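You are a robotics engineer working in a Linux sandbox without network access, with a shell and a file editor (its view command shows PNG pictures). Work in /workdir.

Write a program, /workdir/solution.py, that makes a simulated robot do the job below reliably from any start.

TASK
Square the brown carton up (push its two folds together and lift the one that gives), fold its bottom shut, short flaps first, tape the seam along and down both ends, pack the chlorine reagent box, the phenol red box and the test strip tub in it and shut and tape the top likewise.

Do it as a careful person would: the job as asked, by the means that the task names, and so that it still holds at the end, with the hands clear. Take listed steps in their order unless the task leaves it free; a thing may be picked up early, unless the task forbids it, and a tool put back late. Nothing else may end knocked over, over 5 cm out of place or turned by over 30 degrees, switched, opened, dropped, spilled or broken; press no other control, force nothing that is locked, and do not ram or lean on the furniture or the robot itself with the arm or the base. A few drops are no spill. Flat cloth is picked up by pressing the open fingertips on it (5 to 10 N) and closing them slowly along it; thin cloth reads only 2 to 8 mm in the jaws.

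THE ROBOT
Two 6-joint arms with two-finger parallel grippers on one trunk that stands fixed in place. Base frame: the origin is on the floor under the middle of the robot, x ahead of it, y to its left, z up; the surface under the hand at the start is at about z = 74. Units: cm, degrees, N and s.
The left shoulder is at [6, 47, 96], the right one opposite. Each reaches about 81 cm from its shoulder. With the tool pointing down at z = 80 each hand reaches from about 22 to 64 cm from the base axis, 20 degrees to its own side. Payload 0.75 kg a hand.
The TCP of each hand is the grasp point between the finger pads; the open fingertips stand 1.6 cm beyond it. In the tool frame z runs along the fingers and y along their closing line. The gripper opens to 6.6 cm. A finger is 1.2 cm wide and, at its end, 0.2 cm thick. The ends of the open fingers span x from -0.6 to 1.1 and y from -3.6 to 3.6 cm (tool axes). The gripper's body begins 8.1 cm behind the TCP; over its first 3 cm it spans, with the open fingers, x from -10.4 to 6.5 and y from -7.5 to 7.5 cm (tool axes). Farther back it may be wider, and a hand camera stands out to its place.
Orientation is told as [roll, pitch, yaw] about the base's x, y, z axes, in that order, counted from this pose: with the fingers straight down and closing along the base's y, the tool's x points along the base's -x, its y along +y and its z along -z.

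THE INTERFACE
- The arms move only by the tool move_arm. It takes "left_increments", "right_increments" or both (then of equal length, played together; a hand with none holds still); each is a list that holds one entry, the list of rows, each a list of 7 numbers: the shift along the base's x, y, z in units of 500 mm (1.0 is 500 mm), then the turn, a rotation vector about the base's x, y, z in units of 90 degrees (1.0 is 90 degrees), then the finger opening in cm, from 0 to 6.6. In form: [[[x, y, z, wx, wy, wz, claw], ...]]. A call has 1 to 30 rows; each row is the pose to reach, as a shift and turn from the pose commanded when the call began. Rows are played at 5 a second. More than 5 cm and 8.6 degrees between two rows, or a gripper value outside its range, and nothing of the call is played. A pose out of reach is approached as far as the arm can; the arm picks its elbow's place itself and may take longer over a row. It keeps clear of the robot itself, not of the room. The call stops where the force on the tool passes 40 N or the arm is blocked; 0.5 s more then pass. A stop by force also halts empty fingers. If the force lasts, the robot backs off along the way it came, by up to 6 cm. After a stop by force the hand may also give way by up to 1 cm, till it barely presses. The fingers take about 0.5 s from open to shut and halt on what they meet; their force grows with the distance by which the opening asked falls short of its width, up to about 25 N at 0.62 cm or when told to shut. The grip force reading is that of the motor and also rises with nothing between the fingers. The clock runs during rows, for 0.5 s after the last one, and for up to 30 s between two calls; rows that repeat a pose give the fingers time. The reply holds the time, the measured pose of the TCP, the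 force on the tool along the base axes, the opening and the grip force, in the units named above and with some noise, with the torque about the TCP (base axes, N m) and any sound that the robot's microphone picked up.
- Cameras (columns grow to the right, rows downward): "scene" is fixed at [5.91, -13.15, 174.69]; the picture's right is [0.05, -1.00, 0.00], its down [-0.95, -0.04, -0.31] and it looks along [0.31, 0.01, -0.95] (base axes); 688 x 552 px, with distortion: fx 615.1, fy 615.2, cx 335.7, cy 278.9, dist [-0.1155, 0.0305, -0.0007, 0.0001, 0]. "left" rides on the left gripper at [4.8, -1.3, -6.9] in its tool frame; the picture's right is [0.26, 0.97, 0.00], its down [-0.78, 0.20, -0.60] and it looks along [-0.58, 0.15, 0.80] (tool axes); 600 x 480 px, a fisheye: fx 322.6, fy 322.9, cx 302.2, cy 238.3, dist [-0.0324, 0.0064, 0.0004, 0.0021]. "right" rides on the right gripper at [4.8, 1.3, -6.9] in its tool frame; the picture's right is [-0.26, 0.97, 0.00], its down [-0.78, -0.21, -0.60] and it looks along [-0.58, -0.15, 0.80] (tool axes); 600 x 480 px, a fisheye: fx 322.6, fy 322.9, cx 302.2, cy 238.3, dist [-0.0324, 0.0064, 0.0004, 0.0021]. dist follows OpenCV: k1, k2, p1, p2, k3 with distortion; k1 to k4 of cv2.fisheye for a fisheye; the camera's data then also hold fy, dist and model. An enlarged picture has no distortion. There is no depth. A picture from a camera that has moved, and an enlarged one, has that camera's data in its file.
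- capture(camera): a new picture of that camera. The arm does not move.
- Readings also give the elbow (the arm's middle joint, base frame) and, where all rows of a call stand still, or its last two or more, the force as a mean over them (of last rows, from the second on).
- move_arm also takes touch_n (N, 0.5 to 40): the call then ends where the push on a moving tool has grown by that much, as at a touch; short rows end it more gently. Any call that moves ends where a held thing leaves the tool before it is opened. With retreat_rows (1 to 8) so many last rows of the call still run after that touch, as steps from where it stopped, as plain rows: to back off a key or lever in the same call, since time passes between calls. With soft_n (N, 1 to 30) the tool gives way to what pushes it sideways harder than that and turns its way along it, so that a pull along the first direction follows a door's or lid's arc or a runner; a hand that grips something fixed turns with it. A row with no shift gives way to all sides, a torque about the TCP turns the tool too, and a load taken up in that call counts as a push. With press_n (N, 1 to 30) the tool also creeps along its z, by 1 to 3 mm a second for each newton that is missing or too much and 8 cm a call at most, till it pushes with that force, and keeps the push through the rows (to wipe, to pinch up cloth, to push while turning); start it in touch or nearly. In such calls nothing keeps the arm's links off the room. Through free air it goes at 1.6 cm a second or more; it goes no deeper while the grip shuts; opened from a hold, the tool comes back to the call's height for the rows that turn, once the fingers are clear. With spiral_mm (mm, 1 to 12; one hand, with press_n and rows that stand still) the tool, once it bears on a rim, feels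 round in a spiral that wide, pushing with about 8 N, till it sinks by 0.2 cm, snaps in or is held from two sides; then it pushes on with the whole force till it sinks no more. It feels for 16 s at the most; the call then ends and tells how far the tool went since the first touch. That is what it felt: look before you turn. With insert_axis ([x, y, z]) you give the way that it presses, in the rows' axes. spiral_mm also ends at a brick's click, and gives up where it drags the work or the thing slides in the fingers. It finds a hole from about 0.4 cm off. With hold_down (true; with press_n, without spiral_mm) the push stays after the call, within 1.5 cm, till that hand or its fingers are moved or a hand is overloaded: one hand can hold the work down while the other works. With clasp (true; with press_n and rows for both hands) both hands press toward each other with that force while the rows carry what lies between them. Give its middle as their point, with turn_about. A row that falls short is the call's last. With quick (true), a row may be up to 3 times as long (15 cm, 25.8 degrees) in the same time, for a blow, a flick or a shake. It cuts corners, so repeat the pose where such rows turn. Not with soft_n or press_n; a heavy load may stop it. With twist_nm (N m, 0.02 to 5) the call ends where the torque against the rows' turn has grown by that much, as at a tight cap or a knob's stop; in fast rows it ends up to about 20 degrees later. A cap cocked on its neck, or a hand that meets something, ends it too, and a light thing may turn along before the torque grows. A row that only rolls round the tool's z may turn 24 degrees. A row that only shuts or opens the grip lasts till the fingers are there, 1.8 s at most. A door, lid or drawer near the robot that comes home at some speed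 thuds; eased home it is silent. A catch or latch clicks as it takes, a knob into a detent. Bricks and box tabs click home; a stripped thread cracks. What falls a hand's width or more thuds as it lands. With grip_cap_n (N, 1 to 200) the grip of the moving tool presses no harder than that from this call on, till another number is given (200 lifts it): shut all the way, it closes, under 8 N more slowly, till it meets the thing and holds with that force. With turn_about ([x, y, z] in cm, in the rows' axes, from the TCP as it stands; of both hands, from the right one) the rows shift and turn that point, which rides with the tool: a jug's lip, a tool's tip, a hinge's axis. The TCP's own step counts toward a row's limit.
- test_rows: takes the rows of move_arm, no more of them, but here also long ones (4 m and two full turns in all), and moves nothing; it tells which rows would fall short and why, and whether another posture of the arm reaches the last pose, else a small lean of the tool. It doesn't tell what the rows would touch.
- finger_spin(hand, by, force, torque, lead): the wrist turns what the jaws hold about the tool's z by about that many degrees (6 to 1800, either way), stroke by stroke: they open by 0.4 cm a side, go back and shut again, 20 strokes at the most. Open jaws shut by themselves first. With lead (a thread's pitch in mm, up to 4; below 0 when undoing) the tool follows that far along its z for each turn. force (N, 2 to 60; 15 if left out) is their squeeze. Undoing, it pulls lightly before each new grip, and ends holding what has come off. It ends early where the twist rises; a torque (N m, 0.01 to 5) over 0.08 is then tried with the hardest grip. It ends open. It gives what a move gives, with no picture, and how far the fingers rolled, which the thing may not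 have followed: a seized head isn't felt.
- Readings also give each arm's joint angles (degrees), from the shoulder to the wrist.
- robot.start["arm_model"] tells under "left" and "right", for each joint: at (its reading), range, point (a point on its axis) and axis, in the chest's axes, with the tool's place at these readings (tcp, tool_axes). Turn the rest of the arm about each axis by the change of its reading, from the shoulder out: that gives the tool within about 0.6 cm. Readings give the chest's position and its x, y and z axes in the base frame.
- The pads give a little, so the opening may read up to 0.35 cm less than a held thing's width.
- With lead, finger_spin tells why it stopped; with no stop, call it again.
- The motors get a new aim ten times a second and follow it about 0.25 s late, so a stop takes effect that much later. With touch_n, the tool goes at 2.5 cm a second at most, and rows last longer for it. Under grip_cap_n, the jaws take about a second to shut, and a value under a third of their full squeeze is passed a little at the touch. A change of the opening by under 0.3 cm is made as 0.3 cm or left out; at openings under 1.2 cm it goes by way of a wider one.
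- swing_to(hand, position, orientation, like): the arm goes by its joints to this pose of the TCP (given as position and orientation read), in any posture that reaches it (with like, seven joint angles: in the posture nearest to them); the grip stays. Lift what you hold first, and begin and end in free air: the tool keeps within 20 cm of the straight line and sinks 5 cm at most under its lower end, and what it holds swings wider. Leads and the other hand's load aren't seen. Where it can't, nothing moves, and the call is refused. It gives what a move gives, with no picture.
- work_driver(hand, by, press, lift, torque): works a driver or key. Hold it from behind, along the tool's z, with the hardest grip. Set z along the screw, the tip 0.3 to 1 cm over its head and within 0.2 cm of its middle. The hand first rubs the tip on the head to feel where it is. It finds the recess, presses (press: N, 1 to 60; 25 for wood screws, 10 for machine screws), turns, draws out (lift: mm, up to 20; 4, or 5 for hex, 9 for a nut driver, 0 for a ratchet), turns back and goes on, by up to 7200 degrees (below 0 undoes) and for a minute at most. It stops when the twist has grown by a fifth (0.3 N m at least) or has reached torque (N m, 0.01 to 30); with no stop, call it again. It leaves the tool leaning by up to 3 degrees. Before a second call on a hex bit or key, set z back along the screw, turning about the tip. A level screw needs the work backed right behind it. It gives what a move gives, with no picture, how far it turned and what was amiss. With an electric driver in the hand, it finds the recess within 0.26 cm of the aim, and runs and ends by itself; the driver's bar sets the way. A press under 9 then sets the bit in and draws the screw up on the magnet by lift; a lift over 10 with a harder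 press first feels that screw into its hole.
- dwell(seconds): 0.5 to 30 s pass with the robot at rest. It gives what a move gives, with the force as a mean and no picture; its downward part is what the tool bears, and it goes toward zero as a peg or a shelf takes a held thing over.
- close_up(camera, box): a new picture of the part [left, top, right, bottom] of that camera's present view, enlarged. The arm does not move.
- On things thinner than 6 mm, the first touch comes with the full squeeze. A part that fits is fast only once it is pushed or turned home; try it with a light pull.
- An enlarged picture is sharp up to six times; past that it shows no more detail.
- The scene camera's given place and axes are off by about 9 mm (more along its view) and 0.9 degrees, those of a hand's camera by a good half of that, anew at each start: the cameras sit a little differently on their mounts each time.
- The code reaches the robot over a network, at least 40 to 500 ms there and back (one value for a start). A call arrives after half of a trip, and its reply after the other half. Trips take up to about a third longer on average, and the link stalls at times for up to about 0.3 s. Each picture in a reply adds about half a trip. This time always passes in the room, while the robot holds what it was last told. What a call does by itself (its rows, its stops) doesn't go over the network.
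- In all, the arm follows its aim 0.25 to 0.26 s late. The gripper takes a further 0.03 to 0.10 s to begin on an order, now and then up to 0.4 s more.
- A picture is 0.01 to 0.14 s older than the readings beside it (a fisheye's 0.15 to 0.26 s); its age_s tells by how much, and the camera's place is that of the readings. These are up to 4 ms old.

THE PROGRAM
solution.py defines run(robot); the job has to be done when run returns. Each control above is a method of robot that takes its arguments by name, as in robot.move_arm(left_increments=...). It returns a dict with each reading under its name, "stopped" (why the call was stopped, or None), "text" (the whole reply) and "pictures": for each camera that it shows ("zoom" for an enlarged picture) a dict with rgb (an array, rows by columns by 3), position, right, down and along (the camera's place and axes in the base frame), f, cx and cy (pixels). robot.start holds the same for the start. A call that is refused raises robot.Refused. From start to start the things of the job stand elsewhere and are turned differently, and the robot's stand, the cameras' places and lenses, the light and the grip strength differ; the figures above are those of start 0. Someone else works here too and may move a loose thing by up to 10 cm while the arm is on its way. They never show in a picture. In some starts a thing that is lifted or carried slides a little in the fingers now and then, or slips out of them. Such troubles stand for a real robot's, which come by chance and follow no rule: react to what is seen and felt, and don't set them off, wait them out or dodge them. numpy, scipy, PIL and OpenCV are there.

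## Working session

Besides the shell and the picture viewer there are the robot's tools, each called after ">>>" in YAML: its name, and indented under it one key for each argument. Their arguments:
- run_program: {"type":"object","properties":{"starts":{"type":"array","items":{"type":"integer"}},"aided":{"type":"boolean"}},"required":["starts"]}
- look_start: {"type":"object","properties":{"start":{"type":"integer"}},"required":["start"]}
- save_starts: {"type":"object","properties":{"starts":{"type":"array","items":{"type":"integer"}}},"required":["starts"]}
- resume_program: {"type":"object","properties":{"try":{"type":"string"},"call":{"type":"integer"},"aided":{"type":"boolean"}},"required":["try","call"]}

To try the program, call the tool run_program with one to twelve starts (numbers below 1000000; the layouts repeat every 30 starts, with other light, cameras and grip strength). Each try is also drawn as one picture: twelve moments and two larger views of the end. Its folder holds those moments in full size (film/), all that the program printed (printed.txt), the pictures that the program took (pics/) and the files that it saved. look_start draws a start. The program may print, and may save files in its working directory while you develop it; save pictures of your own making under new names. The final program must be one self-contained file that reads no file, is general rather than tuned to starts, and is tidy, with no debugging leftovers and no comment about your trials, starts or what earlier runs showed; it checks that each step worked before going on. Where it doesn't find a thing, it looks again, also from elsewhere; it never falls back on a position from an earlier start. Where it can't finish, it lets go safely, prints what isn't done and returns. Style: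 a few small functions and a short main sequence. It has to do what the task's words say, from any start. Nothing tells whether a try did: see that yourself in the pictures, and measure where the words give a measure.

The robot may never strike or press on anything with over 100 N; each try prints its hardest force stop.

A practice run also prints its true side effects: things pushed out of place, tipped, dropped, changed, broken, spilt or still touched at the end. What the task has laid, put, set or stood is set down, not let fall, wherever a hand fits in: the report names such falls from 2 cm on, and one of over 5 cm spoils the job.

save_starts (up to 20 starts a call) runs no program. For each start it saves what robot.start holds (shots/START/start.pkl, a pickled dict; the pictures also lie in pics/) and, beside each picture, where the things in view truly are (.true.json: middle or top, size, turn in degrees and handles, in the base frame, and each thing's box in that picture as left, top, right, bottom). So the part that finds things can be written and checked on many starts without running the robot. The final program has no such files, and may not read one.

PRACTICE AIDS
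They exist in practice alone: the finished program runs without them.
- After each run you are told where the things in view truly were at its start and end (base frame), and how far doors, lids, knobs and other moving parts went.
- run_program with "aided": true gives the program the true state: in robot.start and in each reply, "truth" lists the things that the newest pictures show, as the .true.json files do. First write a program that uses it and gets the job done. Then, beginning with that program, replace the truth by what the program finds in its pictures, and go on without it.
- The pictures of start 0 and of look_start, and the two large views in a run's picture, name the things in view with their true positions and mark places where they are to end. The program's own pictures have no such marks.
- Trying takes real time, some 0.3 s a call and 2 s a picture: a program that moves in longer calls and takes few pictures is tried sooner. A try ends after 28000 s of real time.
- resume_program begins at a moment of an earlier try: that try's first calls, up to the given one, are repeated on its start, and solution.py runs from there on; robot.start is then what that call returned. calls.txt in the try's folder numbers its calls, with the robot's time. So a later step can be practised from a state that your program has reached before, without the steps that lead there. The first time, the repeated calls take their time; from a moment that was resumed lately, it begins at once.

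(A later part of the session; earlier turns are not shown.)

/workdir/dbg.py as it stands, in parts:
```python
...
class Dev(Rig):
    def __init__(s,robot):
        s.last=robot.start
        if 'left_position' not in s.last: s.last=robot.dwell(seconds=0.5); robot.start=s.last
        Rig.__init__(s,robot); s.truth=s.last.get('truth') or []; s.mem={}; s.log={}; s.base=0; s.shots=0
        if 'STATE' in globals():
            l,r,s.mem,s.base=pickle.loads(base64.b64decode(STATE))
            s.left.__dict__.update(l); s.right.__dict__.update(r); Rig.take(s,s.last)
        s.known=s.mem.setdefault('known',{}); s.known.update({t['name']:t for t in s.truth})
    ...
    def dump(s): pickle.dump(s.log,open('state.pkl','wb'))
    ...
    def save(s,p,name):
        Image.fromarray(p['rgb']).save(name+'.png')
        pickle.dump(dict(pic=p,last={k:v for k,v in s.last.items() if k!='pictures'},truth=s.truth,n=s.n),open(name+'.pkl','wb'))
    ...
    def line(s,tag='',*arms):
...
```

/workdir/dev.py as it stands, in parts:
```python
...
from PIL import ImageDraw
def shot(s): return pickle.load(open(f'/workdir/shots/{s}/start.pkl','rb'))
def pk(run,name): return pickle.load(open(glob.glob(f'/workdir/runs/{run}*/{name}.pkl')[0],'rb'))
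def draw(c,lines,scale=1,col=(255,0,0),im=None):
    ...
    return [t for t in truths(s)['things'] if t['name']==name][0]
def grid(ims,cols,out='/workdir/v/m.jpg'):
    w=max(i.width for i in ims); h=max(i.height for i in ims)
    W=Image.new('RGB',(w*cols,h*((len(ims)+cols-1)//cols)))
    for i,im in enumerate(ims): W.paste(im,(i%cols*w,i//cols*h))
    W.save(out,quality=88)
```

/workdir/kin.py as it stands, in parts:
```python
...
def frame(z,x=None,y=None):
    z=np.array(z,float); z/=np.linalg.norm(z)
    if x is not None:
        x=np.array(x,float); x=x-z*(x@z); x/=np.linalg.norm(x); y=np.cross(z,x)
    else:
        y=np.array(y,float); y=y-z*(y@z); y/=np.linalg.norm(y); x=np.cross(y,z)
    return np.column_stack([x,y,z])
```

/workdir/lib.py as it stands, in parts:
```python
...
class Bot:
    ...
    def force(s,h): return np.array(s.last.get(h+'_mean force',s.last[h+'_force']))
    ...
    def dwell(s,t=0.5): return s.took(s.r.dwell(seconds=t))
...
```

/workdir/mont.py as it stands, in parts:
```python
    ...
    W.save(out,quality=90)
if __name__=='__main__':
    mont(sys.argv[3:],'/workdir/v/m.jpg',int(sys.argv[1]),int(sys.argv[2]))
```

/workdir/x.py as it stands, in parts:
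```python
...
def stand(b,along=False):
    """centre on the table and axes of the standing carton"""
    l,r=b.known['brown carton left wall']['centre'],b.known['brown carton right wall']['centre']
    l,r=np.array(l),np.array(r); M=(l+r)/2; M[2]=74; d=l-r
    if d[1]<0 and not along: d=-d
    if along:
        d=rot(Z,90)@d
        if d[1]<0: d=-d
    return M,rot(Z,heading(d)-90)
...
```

```bash
cd /workdir; cat > core.py <<'E'
"""Square a carton up, shut and tape its bottom, pack three things, shut and tape its top.

Lengths are in cm, angles in degrees and forces in N. A pose is (position, axes) in the base frame.
"""
from collections import namedtuple
from itertools import product

import cv2
import numpy as np
from scipy.spatial.transform import Rotation

X, Y, Z = np.eye(3)
ZERO = np.zeros(3)
DOWN = np.diag([-1.0, 1.0, -1.0])
TABLE = 74.0
OPEN = 6.6


class Trouble(Exception):
    """A step did not work."""


# ---------------------------------------------------------------- geometry

def vec(*parts):
    return np.array(parts, float)


def norm(v):
    return np.linalg.norm(v, axis=-1)


def unit(v):
    return np.asarray(v, float) / norm(v)


def cos(angle):
    return np.cos(np.radians(angle))


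def sin(angle):
    return np.sin(np.radians(angle))


def wrap(angle, period=360):
    return (angle + period / 2) % period - period / 2


def heading(v):
    return np.degrees(np.arctan2(v[1], v[0]))


def turn(vector):
    return cv2.Rodrigues(np.radians(vector))[0]


def rot(axis, angle):
    return turn(axis * angle)


def rotvec(R):
    return Rotation.from_matrix(R).as_rotvec(degrees=True)


def point(pose, local):
    return pose[0] + np.asarray(local) @ pose[1].T


def within(pose, local, axes):
    """A pose that is given in the frame of another, in the base frame."""
    return point(pose, local), pose[1] @ axes


def on_table(x, y, yaw):
    return vec(x, y, TABLE), rot(Z, yaw)


def between(a, b, share):
    """The pose that lies this share of the way from a to b."""
    return a[0] + (b[0] - a[0]) * share, turn(rotvec(b[1] @ a[1].T) * share) @ a[1]


def gap(a, b):
    """The distance and the angle between two poses."""
    return norm(b[0] - a[0]), norm(rotvec(b[1] @ a[1].T))


# ---------------------------------------------------------------- arms

UPPER, FORE, HAND, CRANK = 30.58, 30.0, 19.97, 11.24
JOINT_RANGE = np.array([[-170, 170], [-100, 67], [26, 170], [-170, 170], [10, 122], [-170, 170]])
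STIFFNESS = vec(90, 300, 235, 70, 180, 13)  # N m a radian
FLANGE = np.array([[0.0, 0, 1], [0, 1, 0], [-1, 0, 0]])


class Arm:
    """One arm: its kinematics, its readings and the lag of its soft joints. Its poses are those of its tip."""

    def __init__(self, name, reply):
        self.name = name
        self.side = 1 if name == "left" else -1
        self.shoulder = vec(6, 47 * self.side, 96)
        self.errors = np.zeros(15)  # the camera's place and axes, the joints' zeros, the shoulder's place
        self.grip = OPEN
        self.tip, self.push = ZERO, ZERO  # the point of the tool that does the work, and the force it is to exert
        self.load_at, self.load = ZERO, ZERO  # the same for a weight that is carried
        self.read(reply)
        self.rebase()

    def read(self, reply):
        R = Rotation.from_euler("xyz", reply[self.name + "_orientation"], degrees=True).as_matrix() @ DOWN
        self.q = self.inverse(vec(*reply[self.name + "_position"]), R)
        self.width = reply[self.name + "_grip_width"]

    def rebase(self):
        """Take the measured pose as the one wanted."""
        self.joints = self.turning_point = self.q
        self.lagging, self.trim, self.push = vec(0, -0.7, -0.1, 0, 0, 0), np.zeros(6), ZERO
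        self.command = self.forward(self.q - self.lag(self.q))

    def forward(self, q):
        R = rot(Z, -self.side * q[0]) @ rot(Y, q[1])
        wrist = self.shoulder + R @ vec(sin(CRANK), 0, cos(CRANK)) * UPPER
        R = R @ rot(Y, q[2] - 90)
        wrist = wrist + R[:, 0] * FORE
        R = R @ rot(X, -self.side * q[3]) @ rot(Y, q[4]) @ rot(X, -self.side * q[5]) @ FLANGE
        return wrist + R[:, 2] * HAND, R

    def inverse(self, p, R):
        """The joints for a pose of the TCP, with the elbow up and the wrist bent forward."""
        d = p - R[:, 2] * HAND - self.shoulder
        reach, span = norm(d[:2]), norm(d)
        bend = np.arccos(np.clip((UPPER ** 2 + span ** 2 - FORE ** 2) / (2 * UPPER * span), -1, 1))
        upper = heading((reach, d[2])) + np.degrees(bend)
        fore = heading((reach - UPPER * cos(upper), d[2] - UPPER * sin(upper)))
        wrist = (rot(Z, heading(d)) @ rot(Y, -fore)).T @ R @ FLANGE.T
        a, b, c = Rotation.from_matrix(wrist).as_euler("XYX", degrees=True)
        s = -self.side
        return vec(s * heading(d), 90 - CRANK - upper, CRANK + upper - fore, s * a, b, s * c)

    def pose_at(self, q, tip=ZERO):
        """Where this point of the tool truly is at these readings."""
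        p, R = self.forward(q + self.errors[6:12])
        return p + self.errors[12:] + R @ tip, R

    def solve(self, pose):
        return self.inverse(point(pose, -self.tip) - self.errors[12:], pose[1]) - self.errors[6:12]

    def reaches(self, *poses):
        return all(((q > JOINT_RANGE[:, 0]) & (q < JOINT_RANGE[:, 1])).all() for q in map(self.solve, poses))

    @property
    def pose(self):
        return self.pose_at(self.q, self.tip)

    @property
    def aim(self):
        return self.pose_at(self.joints, self.tip)

    @property
    def error(self):
        return self.pose[0] - self.aim[0]

    def lag(self, q):
        """How far the joints rest from their command, through gravity and friction."""
        elbow = cos(q[1] + q[2] - 90)
        shoulder = elbow + 1.58 * sin(q[1] + CRANK)
        sag = vec(0, 0.53 * shoulder, 0.38 * elbow, 0, 0, 0)
        friction = vec(0.12, 0.39 * shoulder + 0.09, 0.36 * elbow + 0.1, 0.14, 0.14, 0.14)
        return sag + friction * self.lagging

    def give(self, q, force, at):
        """How far the command must lead the joints for this point of the tool to exert a force."""
        if not force.any():
            return 0
        points = np.array([self.pose_at(q + step, at)[0] for step in np.eye(7, 6, -1) * 0.1])
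        return np.degrees((points[1:] - points[0]) @ force / 100 / np.radians(0.1) / STIFFNESS)

    def lead(self, q):
        """Set the command that brings the joints to these readings, coming from the last ones."""
        moved = np.abs(q - self.turning_point) > 0.06
        self.lagging = np.where(moved, np.sign(self.turning_point - q), self.lagging)
        self.turning_point = np.where(moved, q, self.turning_point)
        self.trim = self.trim * np.exp(-np.abs(q - self.joints) / 15)
        self.joints = q
        strain = self.give(q, self.push, self.tip) + self.give(q, self.load, self.load_at)
        self.command = self.forward(q - self.lag(q) + self.trim + strain)

    def correct(self):
        """Make the next command take up what the joints still lack."""
        lack = self.joints - self.q
        off = np.abs(lack) > 0.08
        same_way = np.sign(lack) == -self.lagging
        self.trim = np.clip(self.trim + np.where(off, np.where(same_way, lack, 0.4 * lack), 0), -2, 2)
        self.lagging = np.where(off, -np.sign(lack), self.lagging)

    def resync(self):
        """After a long move in free air, put what is amiss down to the reckoning of the command."""
        (p, R), (wanted, axes) = self.forward(self.q), self.forward(self.joints)
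        self.command = self.command[0] + p - wanted, R @ axes.T @ self.command[1]


class Stand:
    """What the scene camera rides on."""

    name, q = "scene", None

    def __init__(self):
        self.errors = np.zeros(6)

    def forward(self, q):
        return ZERO, np.eye(3)

    pose_at = forward


class Rig:
    """The robot: both arms and the cameras."""

    def __init__(self, robot):
        self.robot, self.stand = robot, Stand()
        self.left, self.right = self.arms = Arm("left", robot.start), Arm("right", robot.start)
        self.rips = 0  # how often tape was heard to come off the roll

    def take(self, reply):
        for arm in self.arms:
            arm.read(reply)
        self.rips += sum(line.count("rip") for line in reply["text"].splitlines() if line.startswith("heard"))
        if reply["stopped"]:
            for arm in self.arms:
                arm.rebase()
            raise Trouble(reply["stopped"])

    def play(self, tracks, hold=0, push=None, **options):
        """Play rows of joint readings for one or both arms, while their pushes change evenly."""
        n = max(len(rows) for rows in tracks.values())
        pushes = {arm: np.linspace(arm.push, (push or {}).get(arm, arm.push), n + 1)[1:] for arm in tracks}
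        for first in range(0, n + hold, 30):
            call = {}
            for arm, rows in tracks.items():
                (p, R), steps = arm.command, []
                for i in range(first, min(first + 30, n + hold)):
                    arm.push = pushes[arm][min(i, n - 1)]
                    arm.lead(rows[min(i, len(rows) - 1)])
                    steps.append([*(arm.command[0] - p) / 50, *rotvec(arm.command[1] @ R.T) / 90, arm.grip])
                call[arm.name + "_increments"] = [np.array(steps).tolist()]
            self.take(self.robot.move_arm(**call, **options))

    def move(self, routes, speed=3.0, push=None, **options):
        """Lead the tips together, straight from pose to pose of their routes, by so many cm a row."""
        change = max([norm(force - arm.push) for arm, force in (push or {}).items()], default=0)
        stations = list(zip(*([arm.aim, *route] for arm, route in routes.items())))
        tracks = {arm: [] for arm in routes}
        for starts, ends in zip(stations, stations[1:]):
            distance, angle = np.max([gap(a, b) for a, b in zip(starts, ends)], axis=0)
            n = int(np.ceil(max(0.5, distance / speed, angle / min(6, 4 * speed), change / 2.5 / len(stations[1:]))))
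            for arm, a, b in zip(routes, starts, ends):
                tracks[arm] += [arm.solve(between(a, b, (i + 1) / n)) for i in range(n)]
        self.play(tracks, push=push, **options)

    def go(self, arm, *route, push=None, **options):
        self.move({arm: route or [arm.aim]}, push=None if push is None else {arm: push}, **options)

    def both(self, pose, stations, **options):
        """Move both arms through the poses that pose(arm, *station) gives."""
        self.move({arm: [pose(arm, *station) for station in stations] for arm in self.arms}, **options)

    def shift(self, arm, *steps, **options):
        self.go(arm, *[(arm.aim[0] + step, arm.aim[1]) for step in np.cumsum(steps, axis=0)], **options)

    def swing(self, goals, speed=4.0, hold=1):
        """Take the arms to these poses by turning their joints evenly."""
        ways = {arm: np.linspace(arm.joints, arm.solve(goal), 11) for arm, goal in goals.items()}
        steps = [gap(arm.forward(a), arm.forward(b)) for arm, way in ways.items() for a, b in zip(way, way[1:])]
        n = int(np.ceil(10 * max(0.05, np.max(steps / vec(speed, 1.8 * speed)))))
        self.play({arm: np.linspace(way[0], way[-1], n + 1)[1:] for arm, way in ways.items()}, hold)

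    def settle(self, *arms):
        """In free air, bring the measured poses to the wanted ones."""
        for _ in range(3):
            off = [arm for arm in arms if norm(arm.error) > 0.12]
            if not off:
                return
            for arm in off:
                arm.correct()
            self.move({arm: [arm.aim] for arm in off}, hold=1)

    def bear(self, arm, force, most):
        """Advance the tip along a force till it exerts it."""
        way, start = unit(force), arm.aim[0]
        while (arm.aim[0] - start) @ way < most:
            self.go(arm, push=force, hold=2)
            ahead = arm.error @ way
            arm.joints = arm.solve((arm.aim[0] + way * ahead, arm.aim[1]))
            if ahead < 0.1:
                return
        raise Trouble(f"the {arm.name} hand met nothing")

    def clench(self, arm, opening, force=200):
        arm.grip = opening
        self.go(arm, hold=5, grip_cap_n=force)

    def wait(self, seconds):
        self.take(self.robot.dwell(seconds=seconds))

    def look(self, *carriers):
        return [View(self.robot.capture(camera=one.name)["pictures"][one.name], one) for one in carriers]
E
cat > see.py <<'E'


# ---------------------------------------------------------------- pictures

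CARD, MAGENTA, ORANGE, TEAL, BLUE = (37, 0.075), (-12, 0.08), (33, 0.09), (185, 0.09), (-144, 0.09)  # hue, strength
CORNERS = np.array(list(product((0, 1), repeat=3)), float)
EDGES = np.array([[i, j] for i in range(8) for j in range(i) if np.abs(CORNERS[i] - CORNERS[j]).sum() == 1])
GRID = np.stack(np.meshgrid(np.arange(14, 72, 0.5), np.arange(-85, 50, 0.5), TABLE), -1)[:, :, 0]

# shape(x) gives a thing's blocks for x = (x, y, yaw, ...); the last `blanks` of them hide its tints.
Model = namedtuple("Model", "shape tints blanks")


def sample(image, pixels):
    """The image's values at an array of pixels (rows x columns x 2)."""
    pixels = pixels.astype(np.float32)
    return cv2.remap(image, pixels[..., 0], pixels[..., 1], cv2.INTER_LINEAR, borderMode=cv2.BORDER_CONSTANT)


def edge_points(blocks):
    ends = blocks[:, EDGES]
    return ends[:, :, :1] + (ends[:, :, 1:] - ends[:, :, :1]) * np.linspace(0, 1, 13)[:, None]


class View:
    """A picture, and where on its carrier the camera sat."""

    def __init__(self, picture, carrier):
        self.lens, self.carrier, self.q = picture, carrier, carrier.q
        p, R = carrier.forward(self.q)
        self.at = R.T @ (picture["position"] - p)
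        self.axes = R.T @ np.column_stack([picture["right"], picture["down"], picture["along"]])
        self.colours = self.balanced(cv2.GaussianBlur(picture["rgb"].astype(np.float32), (0, 0), 0.8))
        self.chroma = self.colours / (self.colours.sum(-1, keepdims=True) + 0.2) @ np.column_stack(
            [unit([2, -1, -1]), unit([0, 1, -1])]).astype(np.float32)
        dark = ((self.colours.max(-1) < 0.33) & (norm(self.chroma) < 0.07)).astype(np.uint8)
        self.hidden = cv2.dilate(cv2.erode(dark, np.ones((9, 9))), np.ones((15, 15))) > 0
        self.scores = {}

    @property
    def pose(self):
        errors = self.carrier.errors
        return within(self.carrier.pose_at(self.q), self.at + errors[:3], turn(errors[3:6]) @ self.axes)

    def project(self, points):
        (p, R), lens, k = self.pose, self.lens, self.lens["dist"]
        x, y, z = np.moveaxis((points - p) @ R, -1, 0)
        if lens["model"] == "fisheye":
            r = np.hypot(x, y) + 1e-9
            t = np.minimum(np.arctan2(r, z), 1.5)
            t = t * (1 + k[0] * t ** 2 + k[1] * t ** 4 + k[2] * t ** 6 + k[3] * t ** 8)
            u, v = x / r * t, y / r * t
        else:
            u, v = x / z, y / z
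            r2 = np.minimum(u * u + v * v, 1.5)
            g = 1 + k[0] * r2 + k[1] * r2 ** 2 + k[4] * r2 ** 3
            u, v = (u * g + 2 * k[2] * u * v + k[3] * (r2 + 2 * u * u),
                    v * g + k[2] * (r2 + 2 * v * v) + 2 * k[3] * u * v)
        return np.stack([lens["f"] * u + lens["cx"], lens["fy"] * v + lens["cy"]], -1)

    def shows(self, pixels):
        return ((pixels >= 3) & (pixels < vec(*self.lens["rgb"].shape[1::-1]) - 4)).all(-1)

    def balanced(self, rgb):
        """Colours as shares of those of the bare table."""
        pixels = self.project(GRID[40:226, 14:88])
        seen = sample(rgb, pixels)[self.shows(pixels)]
        seen = seen[seen.max(1) < 250]
        if len(seen) < 20:
            seen = rgb.reshape(-1, 3)
        return rgb / np.median(seen[seen.min(1) > 0.6 * np.percentile(seen.min(1), 90)], axis=0)

    def score(self, tints):
        """Above 0 where the picture has one of these tints, and not a number on the dark robot."""
        if tints not in self.scores:
            parts = [(self.chroma @ vec(cos(hue), sin(hue)) - strength, self.chroma @ vec(-sin(hue), cos(hue)))
                     for hue, strength in tints]
            score = np.max([along - 2 * np.maximum(np.abs(across) - 0.03, 0) for along, across in parts], axis=0)
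            score = cv2.morphologyEx(score.astype(np.float32), cv2.MORPH_CLOSE, np.ones((3, 3)))
            self.scores[tints] = np.where(self.hidden, np.nan, score).astype(np.float32)
        return self.scores[tints]

    def silhouette(self, model, pixels):
        mask = np.zeros(self.hidden.shape, np.uint8)
        for i, one in enumerate(pixels):
            hull = cv2.convexHull((np.clip(one.reshape(-1, 2), -3000, 3000) * 16).astype(np.int32))
            cv2.fillConvexPoly(mask, hull, 255 * (i < len(pixels) - model.blanks), shift=4)
        return mask

    def agreement(self, model, points):
        """By how much the tinted part of a silhouette outweighs the rest, in square cm."""
        covered = self.score(model.tints)[self.silhouette(model, self.project(points)) > 0]
        scale = norm(points[0, 0, 0] - self.pose[0]) / self.lens["f"]
        return np.nansum(np.sign(covered)) * scale ** 2

    def match(self, model, points, reach):
        """Index, outward normal and pixel of the outline's points, and the way to the tint's nearest border."""
        pixels = self.project(points)
        mask, along = self.silhouette(model, pixels), np.gradient(pixels, axis=2)
        along[:, :, [0, -1]] = 0
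        along, pixels = along.reshape(-1, 2), pixels.reshape(-1, 2)
        normals = along[:, ::-1] * (1, -1) / (norm(along)[:, None] + 1e-9)
        sides = sample(mask, pixels[:, None] + normals[:, None] * vec(-1.5, 1.5)[:, None]) / 255
        normals *= np.sign(sides[:, :1] - sides[:, 1:])
        steps = np.arange(-reach - 2, reach + 3)
        lines = pixels[:, None] + normals[:, None] * steps[:, None]
        profile = np.where(self.shows(lines), sample(self.score(model.tints), lines), np.nan)
        seen = (np.ptp(sides, axis=1) > 0.8) & np.isfinite(profile[:, reach:reach + 5]).all(1)
        profile = profile[seen]
        before, after = profile[:, 2:-3], profile[:, 3:-2]
        border = (before > 0) & (after <= 0) & (profile[:, :-5] > 0) & (profile[:, 5:] < 0)
        ways = np.where(border, steps[2:-3] + before / np.where(border, before - after, 1), 1e3)
        way = ways[np.arange(len(ways)), np.abs(ways).argmin(1)]
        return np.flatnonzero(seen), normals[seen], pixels[seen], way, np.minimum(norm(along)[seen] / 6, 1)


def fit(views, model, guess, spread, reaches=(12, 8, 5, 3, 3)):
    """The x near the guess whose outline suits the views best, and the share of it that each view bears out."""
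    x = np.array(guess, float)
    for reach in reaches:
        points = edge_points(model.shape(x))
        matches = [view.match(model, points, reach) for view in views]

        def outline(x):
            points = edge_points(model.shape(x)).reshape(-1, 3)
            return np.concatenate([(view.project(points[index]) * normals).sum(1)
                                   for view, (index, normals, *_) in zip(views, matches)])

        here = outline(x)
        slopes = np.column_stack([(outline(x + step) - here) * 100 for step in np.diag(spread) / 100])
        ways, worth = (np.concatenate([match[k] for match in matches]) for k in (3, 4))
        step = np.zeros(len(x))
        for _ in range(6):
            weighted = slopes.T * worth / (1 + ((slopes @ step - ways) / (reach / 3)) ** 2) ** 2 / reach ** 2 * 4
            step = np.linalg.solve(weighted @ slopes + np.eye(len(x)), weighted @ ways - (x - guess) / spread)
        x = x + step * spread
    return x, np.array([worth @ (np.abs(ways) < 2.5) / (worth.sum() + 3) for *_, ways, worth in matches])


def climb(views, model, guesses, steps):
    """From the best of the guesses, go by ever finer steps to where the silhouettes agree best."""
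    def agreement(x):
        points = edge_points(model.shape(x))[:, :, ::4]
        return sum(view.agreement(model, points) for view in views)

    x = max(guesses, key=agreement)
    best, moves = agreement(x), np.diag(np.array(steps, float))[np.nonzero(steps)]
    for scale in (1, 0.5, 0.25):
        for _ in range(10):
            last = best
            for move in np.vstack([moves, -moves]) * scale:
                value = agreement(x + move)
                if value > best:
                    x, best = x + move, value
            if best == last:
                break
    return x


def patches(view, tints, height, area):
    """The middles of the tinted patches at this height over the table that have about this area."""
    pixels = view.project(GRID + Z * height)
    tinted = (sample(view.score(tints), pixels) > 0) & view.shows(pixels)
    _, _, stats, middles = cv2.connectedComponentsWithStats(tinted.astype(np.uint8))
    sizes = stats[1:, cv2.CC_STAT_AREA] / 4 / area
    return [GRID[0, 0, :2] + middles[1 + i] / 2 for i in np.argsort(np.abs(np.log(sizes)))[:4] if 0.25 < sizes[i] < 5]


# ---------------------------------------------------------------- shapes

LENGTH, WIDTH, FLAP, CARD_THICKNESS = 22.35, 15.35, 7.5, 0.35  # of the carton, between the middles of its walls


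def block(origin, a, b, c):
    """The corners of a block, from one of them and its three edges."""
    return origin + CORNERS @ np.array([a, b, c])


def box(low, high):
    return block(vec(*low), *np.diag(vec(*high) - low))


def drum(x, y, radius, low, high):
    """An upright cylinder, as blocks that cross."""
    bar = box((-radius, -radius * 0.2, low), (radius, radius * 0.2, high))
    return [point((vec(x, y, 0), rot(Z, angle)), bar) for angle in np.arange(0, 180, 22.5)]


def rigid(blocks, *tints, blanks=0):
    return Model(lambda x: point(on_table(*x[:3]), blocks), tints, blanks)


def lying_shape(x):
    """The carton on its front wall, its bottom towards -x and its end walls raised by the angle x[3]."""
    rise = vec(0, -cos(x[3]), sin(x[3])) * 15.17
    left, right = vec(0, 11.13, 0.175), vec(0, -10.95 - 0.2 * sin(x[3]), 0.175)
    lift, blocks = Z * CARD_THICKNESS * cos(x[3]), []
    for start, way, hinge in ((left, right - left, 5.1), (left + lift, rise, 4.75),
                              (left + lift + rise, right - left, 5.1), (right, rise, 4.75)):
        across, inset = np.cross(unit(way), X) * CARD_THICKNESS, unit(way) * 0.4
        blocks.append(block(start - across / 2 - X * 5.05, X * 10.1, way, across))
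        blocks += [block(start - across / 2 + end * hinge + inset, end * (FLAP + 0.05), way - 2 * inset, across)
                   for end in (X, -X)]
    return point(on_table(*x[:3]), blocks)


def standing(hinge):
    """The carton upright, its seam along y; x[3:] are the angles of its short flaps, then of its long ones."""
    def shape(x):
        blocks = [box((-7.85, -11.35, 0), (7.85, 11.35, hinge))]
        for out, angle in zip((Y, -Y, X, -X), x[3:]):
            short, along = abs(out[1]), np.cross(Z, out)
            half, span = (LENGTH / 2, WIDTH / 2 - 0.4) if short else (WIDTH / 2, LENGTH / 2 - 0.4)
            way, across = Z * cos(angle) - out * sin(angle), (out * cos(angle) + Z * sin(angle)) * CARD_THICKNESS
            start = out * half + Z * (hinge - 0.4 * short) - along * span - across / 2
            blocks.append(block(start, way * FLAP, along * 2 * span, across))
        return point(on_table(*x[:3]), blocks)
    return Model(shape, (CARD,), 0)


def packet(length, width, height, tint):
    """A box whose top is white but for a stripe."""
    return rigid([box((-length / 2, -width / 2, 0), (length / 2, width / 2, height)),
                  box((-length / 2, -width / 2, height), (length / 2, 0.08 * width, height))], tint, blanks=1)


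LYING = Model(lying_shape, (CARD,), 0)
CHLORINE, PHENOL, TUB = packet(9.5, 4.8, 3.4, MAGENTA), packet(7.5, 4.4, 3.0, ORANGE), rigid(drum(0, 0, 2.5, 0, 4.5), TEAL)
GUN = rigid([box((-15.35, -2.95, 1.6), (-2.3, -0.45, 4.2)), *drum(4, 0.9, 5.4, 0.6, 5.4)], ORANGE, BLUE)
E
cat > off.py <<'E'
exec(open('/workdir/core.py').read()); exec(open('/workdir/see.py').read())
import pickle,glob,json,time
from PIL import Image,ImageDraw
np.set_printoptions(precision=2,suppress=True,linewidth=170)
def shot(s): return pickle.load(open(f'/workdir/shots/{s}/start.pkl','rb'))
def pk(run,name): return pickle.load(open(glob.glob(f'/workdir/runs/{run}*/{name}.pkl')[0],'rb'))
def truth(s):
    k={}
    for f in glob.glob(f'/workdir/shots/{s}/pics/*.true.json'): k.update({t['name']:t for t in json.load(open(f))['things']})
    return k
_s=shot(12); L=Arm('left',_s); R=Arm('right',_s)
def Q(a,pose): return a.solve(pose).round(0),bool(a.reaches(pose))
def overlay(v,model,x,crop=True,size=500,reach=3):
    P=edge_points(model.shape(x)); i,n,p,w,_=v.match(model,P,reach); px=v.project(P).reshape(-1,2)
    lo=np.clip(px.min(0)-15,0,None) if crop else vec(0,0); hi=np.minimum(px.max(0)+15,v.hidden.shape[::-1]) if crop else vec(*v.hidden.shape[::-1])
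    d=max(20,(hi-lo).max()); k=size/d; lo=lo.astype(int)
    im=Image.fromarray(v.lens['rgb']).transform((size,size),Image.AFFINE,(1/k,0,lo[0],0,1/k,lo[1]),Image.BICUBIC); D=ImageDraw.Draw(im)
    for a,ww in zip(p,w):
        a=(a+.5-lo)*k; D.ellipse([a[0]-1.3,a[1]-1.3,a[0]+1.3,a[1]+1.3],fill=(0,255,0) if abs(ww)<2.5 else (255,0,0))
    return im
def sheet(ims,cols=4,out='/workdir/v/m.jpg'):
    w,h=ims[0].size; W=Image.new('RGB',(w*min(cols,len(ims)),h*((len(ims)+cols-1)//cols)))
    for i,im in enumerate(ims): W.paste(im,(i%cols*w,i//cols*h))
    W.save(out,quality=90)
E
cat > an20.py <<'E'
exec(open('off.py').read())
PRI=vec(*[0.35]*3,*[0.35]*3,0.6,0.6,0.6,2,2,2,0.5,0.5,0.5)
def load(s):
    A={'left':Arm('left',_s),'right':Arm('right',_s),'s':Stand()}; V={k:[] for k in A}; k={}
    for f in sorted(glob.glob(f'runs/064_start{s}/*.pkl')):
        n=f.split('/')[-1][:-4].rstrip('0123456789')
        if n not in A: continue
        d=pickle.load(open(f,'rb')); k.update({t['name']:t for t in d['truth']})
        if n!='s': A[n].read(d['last'])
        V[n].append(View(d['pic'],A[n]))
    return A,V,k
def cal(A,views,x0,reaches=(40,30,20,12,8,5,3,3)):
    def shape(x):
        A['left'].errors,A['right'].errors,A['s'].errors=x[3:18],x[18:33],x[33:]
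        return lying_shape([*x[:3],2])
    x,sup=fit(views,Model(shape,(CARD,),0),np.r_[x0,np.zeros(36)],np.r_[3,3,5,PRI,PRI,[0.7]*6],reaches); shape(x)
    return x,sup
if __name__=='__main__':
  for s in (12,3,22):
    t0=time.time(); A,V,k=load(s); t=k['brown carton']; print(s,t['centre'],t['yaw']+90,time.time()-t0)
    v=V['s'][0]; P=patches(v,(CARD,),1,900); 
    x0=climb([v],LYING,[vec(*(p+(rot(Z,a)@Y*7.5)[:2]),a,2) for p in P for a in range(-60,61,20)],(2,2,8,0)); print(P,x0,time.time()-t0)
    x0,sup=fit([v],LYING,x0,(2,2,5,0.01)); print(x0,sup)
    x,sup=cal(A,V['left']+V['right']+V['s'],x0[:3]); print(x[:3],x[3:18],x[18:33],x[33:],sup,time.time()-t0,sep='\n')
    pickle.dump(x,open(f'v/x{s}.pkl','wb'))
E
python3 an20.py
```

```text
12 [36.0, -4.1, 74.2] 12.0 1.5905601978302002
[array([ 38.67, -11.49])] [37.1  -3.94 12.    2.  ] 1.7051362991333008
[37.17 -4.35 12.71  2.  ] [0.89]
[35.57 -4.36 12.18]
[-0.67  0.64  0.73 -0.17  0.   -0.08 -0.25 -0.06  0.06  0.64  2.74  1.01  0.42 -0.11 -0.05]
[-0.77 -0.4   0.35 -0.13 -0.47 -0.06  0.71 -0.1  -0.12 -2.18  1.21 -2.42 -0.06 -0.06  0.01]
[-0.64  0.33  1.24 -0.04  0.51 -0.71]
[0.97 0.98 0.95 0.88 0.97 0.91 0.96 0.84 0.97 0.95 0.6  0.96 0.95 0.94 0.9  0.92 0.95 0.96 0.95 0.93 0.93 0.84 0.83 0.86 0.91 0.8  0.97 0.88 0.99]
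6.294911623001099
3 [38.4, -6.9, 74.2] 24.0 1.3519790172576904
[array([ 43.5 , -13.46])] [40.43 -6.41 24.    2.  ] 1.421595811843872
[40.55 -6.63 23.86  2.  ] [0.98]
[39.01 -6.9  23.74]
[ 0.3   0.54  0.32 -0.16  0.05 -0.02 -0.54 -0.44  0.13  1.71 -1.22 -1.05  0.26  0.09 -0.37]
[-0.34  0.53  0.59 -0.09 -0.16  0.02 -0.2  -0.26 -0.33  1.63 -1.3   2.31  0.11 -0.1   0.01]
[-0.67  0.05  1.03 -0.19  0.59 -0.11]
[0.85 0.94 0.93 0.96 0.91 0.97 0.96 0.92 0.89 0.91 0.77 0.76 0.85 0.84 0.94 0.92 0.94 0.93 0.94 0.95 0.94 0.94 0.87 0.88 0.78 0.8  0.82 0.9  0.98]
5.263509273529053
22 [34.9, -16.2, 74.2] -3.0 1.2322218418121338
[array([ 33.52, -25.02])] [ 34.02 -17.52  -4.     2.  ] 1.2849218845367432
[ 34.5  -17.33  -3.9    2.  ] [0.85]
[ 34.21 -16.23  -2.59]
[-0.13 -0.07  0.74  0.15  0.01  0.06 -0.29 -0.38 -0.06  0.53  2.2  -1.78 -0.07  0.12 -0.3 ]
[ 0.05 -0.21 -0.08 -0.22 -0.12  0.04 -0.93 -0.23  0.32  2.61  1.97  0.85 -0.1  -0.16  0.28]
[ 0.31  0.03 -0.8   0.18  0.08  0.81]
[0.65 0.9  0.94 0.85 0.81 0.77 0.91 0.83 0.96 0.92 0.64 0.84 0.96 0.83 0.75 0.55 0.75 0.81 0.71 0.66 0.71 0.75 0.88 0.9  0.81 0.77 0.9  0.95 0.87]
4.224493503570557
```

```bash
cd /workdir && ls && wc -l core.py see.py off.py an20.py && cat core.py
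```

```text
an20.py
core.py
dbg.py
dev.py
dry.py
kin.py
lib.py
mk.py
mk.sh
mont.py
off.py
old
old2
pics
runs
see.py
shots
solution.py
start0
tab.py
v
x.py
  307 core.py
  229 see.py
   24 off.py
   25 an20.py
  585 total
"""Square a carton up, shut and tape its bottom, pack three things, shut and tape its top.

Lengths are in cm, angles in degrees and forces in N. A pose is (position, axes) in the base frame.
"""
from collections import namedtuple
from itertools import product

import cv2
import numpy as np
from scipy.spatial.transform import Rotation

X, Y, Z = np.eye(3)
ZERO = np.zeros(3)
DOWN = np.diag([-1.0, 1.0, -1.0])
TABLE = 74.0
OPEN = 6.6


class Trouble(Exception):
    """A step did not work."""


# ---------------------------------------------------------------- geometry

def vec(*parts):
    return np.array(parts, float)


def norm(v):
    return np.linalg.norm(v, axis=-1)


def unit(v):
    return np.asarray(v, float) / norm(v)


def cos(angle):
    return np.cos(np.radians(angle))


def sin(angle):
    return np.sin(np.radians(angle))


def wrap(angle, period=360):
    return (angle + period / 2) % period - period / 2


def heading(v):
    return np.degrees(np.arctan2(v[1], v[0]))


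def turn(vector):
    return cv2.Rodrigues(np.radians(vector))[0]


def rot(axis, angle):
    return turn(axis * angle)


def rotvec(R):
    return Rotation.from_matrix(R).as_rotvec(degrees=True)


def point(pose, local):
    return pose[0] + np.asarray(local) @ pose[1].T


def within(pose, local, axes):
    """A pose that is given in the frame of another, in the base frame."""
    return point(pose, local), pose[1] @ axes


def on_table(x, y, yaw):
    return vec(x, y, TABLE), rot(Z, yaw)


def between(a, b, share):
    """The pose that lies this share of the way from a to b."""
    return a[0] + (b[0] - a[0]) * share, turn(rotvec(b[1] @ a[1].T) * share) @ a[1]


def gap(a, b):
    """The distance and the angle between two poses."""
    return norm(b[0] - a[0]), norm(rotvec(b[1] @ a[1].T))


# ---------------------------------------------------------------- arms

UPPER, FORE, HAND, CRANK = 30.58, 30.0, 19.97, 11.24
JOINT_RANGE = np.array([[-170, 170], [-100, 67], [26, 170], [-170, 170], [10, 122], [-170, 170]])
STIFFNESS = vec(90, 300, 235, 70, 180, 13)  # N m a radian
FLANGE = np.array([[0.0, 0, 1], [0, 1, 0], [-1, 0, 0]])


class Arm:
    """One arm: its kinematics, its readings and the lag of its soft joints. Its poses are those of its tip."""

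    def __init__(self, name, reply):
        self.name = name
        self.side = 1 if name == "left" else -1
        self.shoulder = vec(6, 47 * self.side, 96)
        self.errors = np.zeros(15)  # the camera's place and axes, the joints' zeros, the shoulder's place
        self.grip = OPEN
        self.tip, self.push = ZERO, ZERO  # the point of the tool that does the work, and the force it is to exert
        self.load_at, self.load = ZERO, ZERO  # the same for a weight that is carried
        self.read(reply)
        self.rebase()

    def read(self, reply):
        R = Rotation.from_euler("xyz", reply[self.name + "_orientation"], degrees=True).as_matrix() @ DOWN
        self.q = self.inverse(vec(*reply[self.name + "_position"]), R)
        self.width = reply[self.name + "_grip_width"]

    def rebase(self):
        """Take the measured pose as the one wanted."""
        self.joints = self.turning_point = self.q
        self.lagging, self.trim, self.push = vec(0, -0.7, -0.1, 0, 0, 0), np.zeros(6), ZERO
        self.command = self.forward(self.q - self.lag(self.q))

    def forward(self, q):
        R = rot(Z, -self.side * q[0]) @ rot(Y, q[1])
        wrist = self.shoulder + R @ vec(sin(CRANK), 0, cos(CRANK)) * UPPER
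        R = R @ rot(Y, q[2] - 90)
        wrist = wrist + R[:, 0] * FORE
        R = R @ rot(X, -self.side * q[3]) @ rot(Y, q[4]) @ rot(X, -self.side * q[5]) @ FLANGE
        return wrist + R[:, 2] * HAND, R

    def inverse(self, p, R):
        """The joints for a pose of the TCP, with the elbow up and the wrist bent forward."""
        d = p - R[:, 2] * HAND - self.shoulder
        reach, span = norm(d[:2]), norm(d)
        bend = np.arccos(np.clip((UPPER ** 2 + span ** 2 - FORE ** 2) / (2 * UPPER * span), -1, 1))
        upper = heading((reach, d[2])) + np.degrees(bend)
        fore = heading((reach - UPPER * cos(upper), d[2] - UPPER * sin(upper)))
        wrist = (rot(Z, heading(d)) @ rot(Y, -fore)).T @ R @ FLANGE.T
        a, b, c = Rotation.from_matrix(wrist).as_euler("XYX", degrees=True)
        s = -self.side
        return vec(s * heading(d), 90 - CRANK - upper, CRANK + upper - fore, s * a, b, s * c)

    def pose_at(self, q, tip=ZERO):
        """Where this point of the tool truly is at these readings."""
        p, R = self.forward(q + self.errors[6:12])
        return p + self.errors[12:] + R @ tip, R

    def solve(self, pose):
        return self.inverse(point(pose, -self.tip) - self.errors[12:], pose[1]) - self.errors[6:12]

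    def reaches(self, *poses):
        return all(((q > JOINT_RANGE[:, 0]) & (q < JOINT_RANGE[:, 1])).all() for q in map(self.solve, poses))

    @property
    def pose(self):
        return self.pose_at(self.q, self.tip)

    @property
    def aim(self):
        return self.pose_at(self.joints, self.tip)

    @property
    def error(self):
        return self.pose[0] - self.aim[0]

    def lag(self, q):
        """How far the joints rest from their command, through gravity and friction."""
        elbow = cos(q[1] + q[2] - 90)
        shoulder = elbow + 1.58 * sin(q[1] + CRANK)
        sag = vec(0, 0.53 * shoulder, 0.38 * elbow, 0, 0, 0)
        friction = vec(0.12, 0.39 * shoulder + 0.09, 0.36 * elbow + 0.1, 0.14, 0.14, 0.14)
        return sag + friction * self.lagging

    def give(self, q, force, at):
        """How far the command must lead the joints for this point of the tool to exert a force."""
        if not force.any():
            return 0
        points = np.array([self.pose_at(q + step, at)[0] for step in np.eye(7, 6, -1) * 0.1])
        return np.degrees((points[1:] - points[0]) @ force / 100 / np.radians(0.1) / STIFFNESS)

    def lead(self, q):
        """Set the command that brings the joints to these readings, coming from the last ones."""
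        moved = np.abs(q - self.turning_point) > 0.06
        self.lagging = np.where(moved, np.sign(self.turning_point - q), self.lagging)
        self.turning_point = np.where(moved, q, self.turning_point)
        self.trim = self.trim * np.exp(-np.abs(q - self.joints) / 15)
        self.joints = q
        strain = self.give(q, self.push, self.tip) + self.give(q, self.load, self.load_at)
        self.command = self.forward(q - self.lag(q) + self.trim + strain)

    def correct(self):
        """Make the next command take up what the joints still lack."""
        lack = self.joints - self.q
        off = np.abs(lack) > 0.08
        same_way = np.sign(lack) == -self.lagging
        self.trim = np.clip(self.trim + np.where(off, np.where(same_way, lack, 0.4 * lack), 0), -2, 2)
        self.lagging = np.where(off, -np.sign(lack), self.lagging)

    def resync(self):
        """After a long move in free air, put what is amiss down to the reckoning of the command."""
        (p, R), (wanted, axes) = self.forward(self.q), self.forward(self.joints)
        self.command = self.command[0] + p - wanted, R @ axes.T @ self.command[1]


class Stand:
    """What the scene camera rides on."""

    name, q = "scene", None

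    def __init__(self):
        self.errors = np.zeros(6)

    def forward(self, q):
        return ZERO, np.eye(3)

    pose_at = forward


class Rig:
    """The robot: both arms and the cameras."""

    def __init__(self, robot):
        self.robot, self.stand = robot, Stand()
        self.left, self.right = self.arms = Arm("left", robot.start), Arm("right", robot.start)
        self.rips = 0  # how often tape was heard to come off the roll

    def take(self, reply):
        for arm in self.arms:
            arm.read(reply)
        self.rips += sum(line.count("rip") for line in reply["text"].splitlines() if line.startswith("heard"))
        if reply["stopped"]:
            for arm in self.arms:
                arm.rebase()
            raise Trouble(reply["stopped"])

    def play(self, tracks, hold=0, push=None, **options):
        """Play rows of joint readings for one or both arms, while their pushes change evenly."""
        n = max(len(rows) for rows in tracks.values())
        pushes = {arm: np.linspace(arm.push, (push or {}).get(arm, arm.push), n + 1)[1:] for arm in tracks}
        for first in range(0, n + hold, 30):
            call = {}
            for arm, rows in tracks.items():
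                (p, R), steps = arm.command, []
                for i in range(first, min(first + 30, n + hold)):
                    arm.push = pushes[arm][min(i, n - 1)]
                    arm.lead(rows[min(i, len(rows) - 1)])
                    steps.append([*(arm.command[0] - p) / 50, *rotvec(arm.command[1] @ R.T) / 90, arm.grip])
                call[arm.name + "_increments"] = [np.array(steps).tolist()]
            self.take(self.robot.move_arm(**call, **options))

    def move(self, routes, speed=3.0, push=None, **options):
        """Lead the tips together, straight from pose to pose of their routes, by so many cm a row."""
        change = max([norm(force - arm.push) for arm, force in (push or {}).items()], default=0)
        stations = list(zip(*([arm.aim, *route] for arm, route in routes.items())))
        tracks = {arm: [] for arm in routes}
        for starts, ends in zip(stations, stations[1:]):
            distance, angle = np.max([gap(a, b) for a, b in zip(starts, ends)], axis=0)
            n = int(np.ceil(max(0.5, distance / speed, angle / min(6, 4 * speed), change / 2.5 / len(stations[1:]))))
            for arm, a, b in zip(routes, starts, ends):
                tracks[arm] += [arm.solve(between(a, b, (i + 1) / n)) for i in range(n)]
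        self.play(tracks, push=push, **options)

    def go(self, arm, *route, push=None, **options):
        self.move({arm: route or [arm.aim]}, push=None if push is None else {arm: push}, **options)

    def both(self, pose, stations, **options):
        """Move both arms through the poses that pose(arm, *station) gives."""
        self.move({arm: [pose(arm, *station) for station in stations] for arm in self.arms}, **options)

    def shift(self, arm, *steps, **options):
        self.go(arm, *[(arm.aim[0] + step, arm.aim[1]) for step in np.cumsum(steps, axis=0)], **options)

    def swing(self, goals, speed=4.0, hold=1):
        """Take the arms to these poses by turning their joints evenly."""
        ways = {arm: np.linspace(arm.joints, arm.solve(goal), 11) for arm, goal in goals.items()}
        steps = [gap(arm.forward(a), arm.forward(b)) for arm, way in ways.items() for a, b in zip(way, way[1:])]
        n = int(np.ceil(10 * max(0.05, np.max(steps / vec(speed, 1.8 * speed)))))
        self.play({arm: np.linspace(way[0], way[-1], n + 1)[1:] for arm, way in ways.items()}, hold)

    def settle(self, *arms):
        """In free air, bring the measured poses to the wanted ones."""
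        for _ in range(3):
            off = [arm for arm in arms if norm(arm.error) > 0.12]
            if not off:
                return
            for arm in off:
                arm.correct()
            self.move({arm: [arm.aim] for arm in off}, hold=1)

    def bear(self, arm, force, most):
        """Advance the tip along a force till it exerts it."""
        way, start = unit(force), arm.aim[0]
        while (arm.aim[0] - start) @ way < most:
            self.go(arm, push=force, hold=2)
            ahead = arm.error @ way
            arm.joints = arm.solve((arm.aim[0] + way * ahead, arm.aim[1]))
            if ahead < 0.1:
                return
        raise Trouble(f"the {arm.name} hand met nothing")

    def clench(self, arm, opening, force=200):
        arm.grip = opening
        self.go(arm, hold=5, grip_cap_n=force)

    def wait(self, seconds):
        self.take(self.robot.dwell(seconds=seconds))

    def look(self, *carriers):
        return [View(self.robot.capture(camera=one.name)["pictures"][one.name], one) for one in carriers]
```

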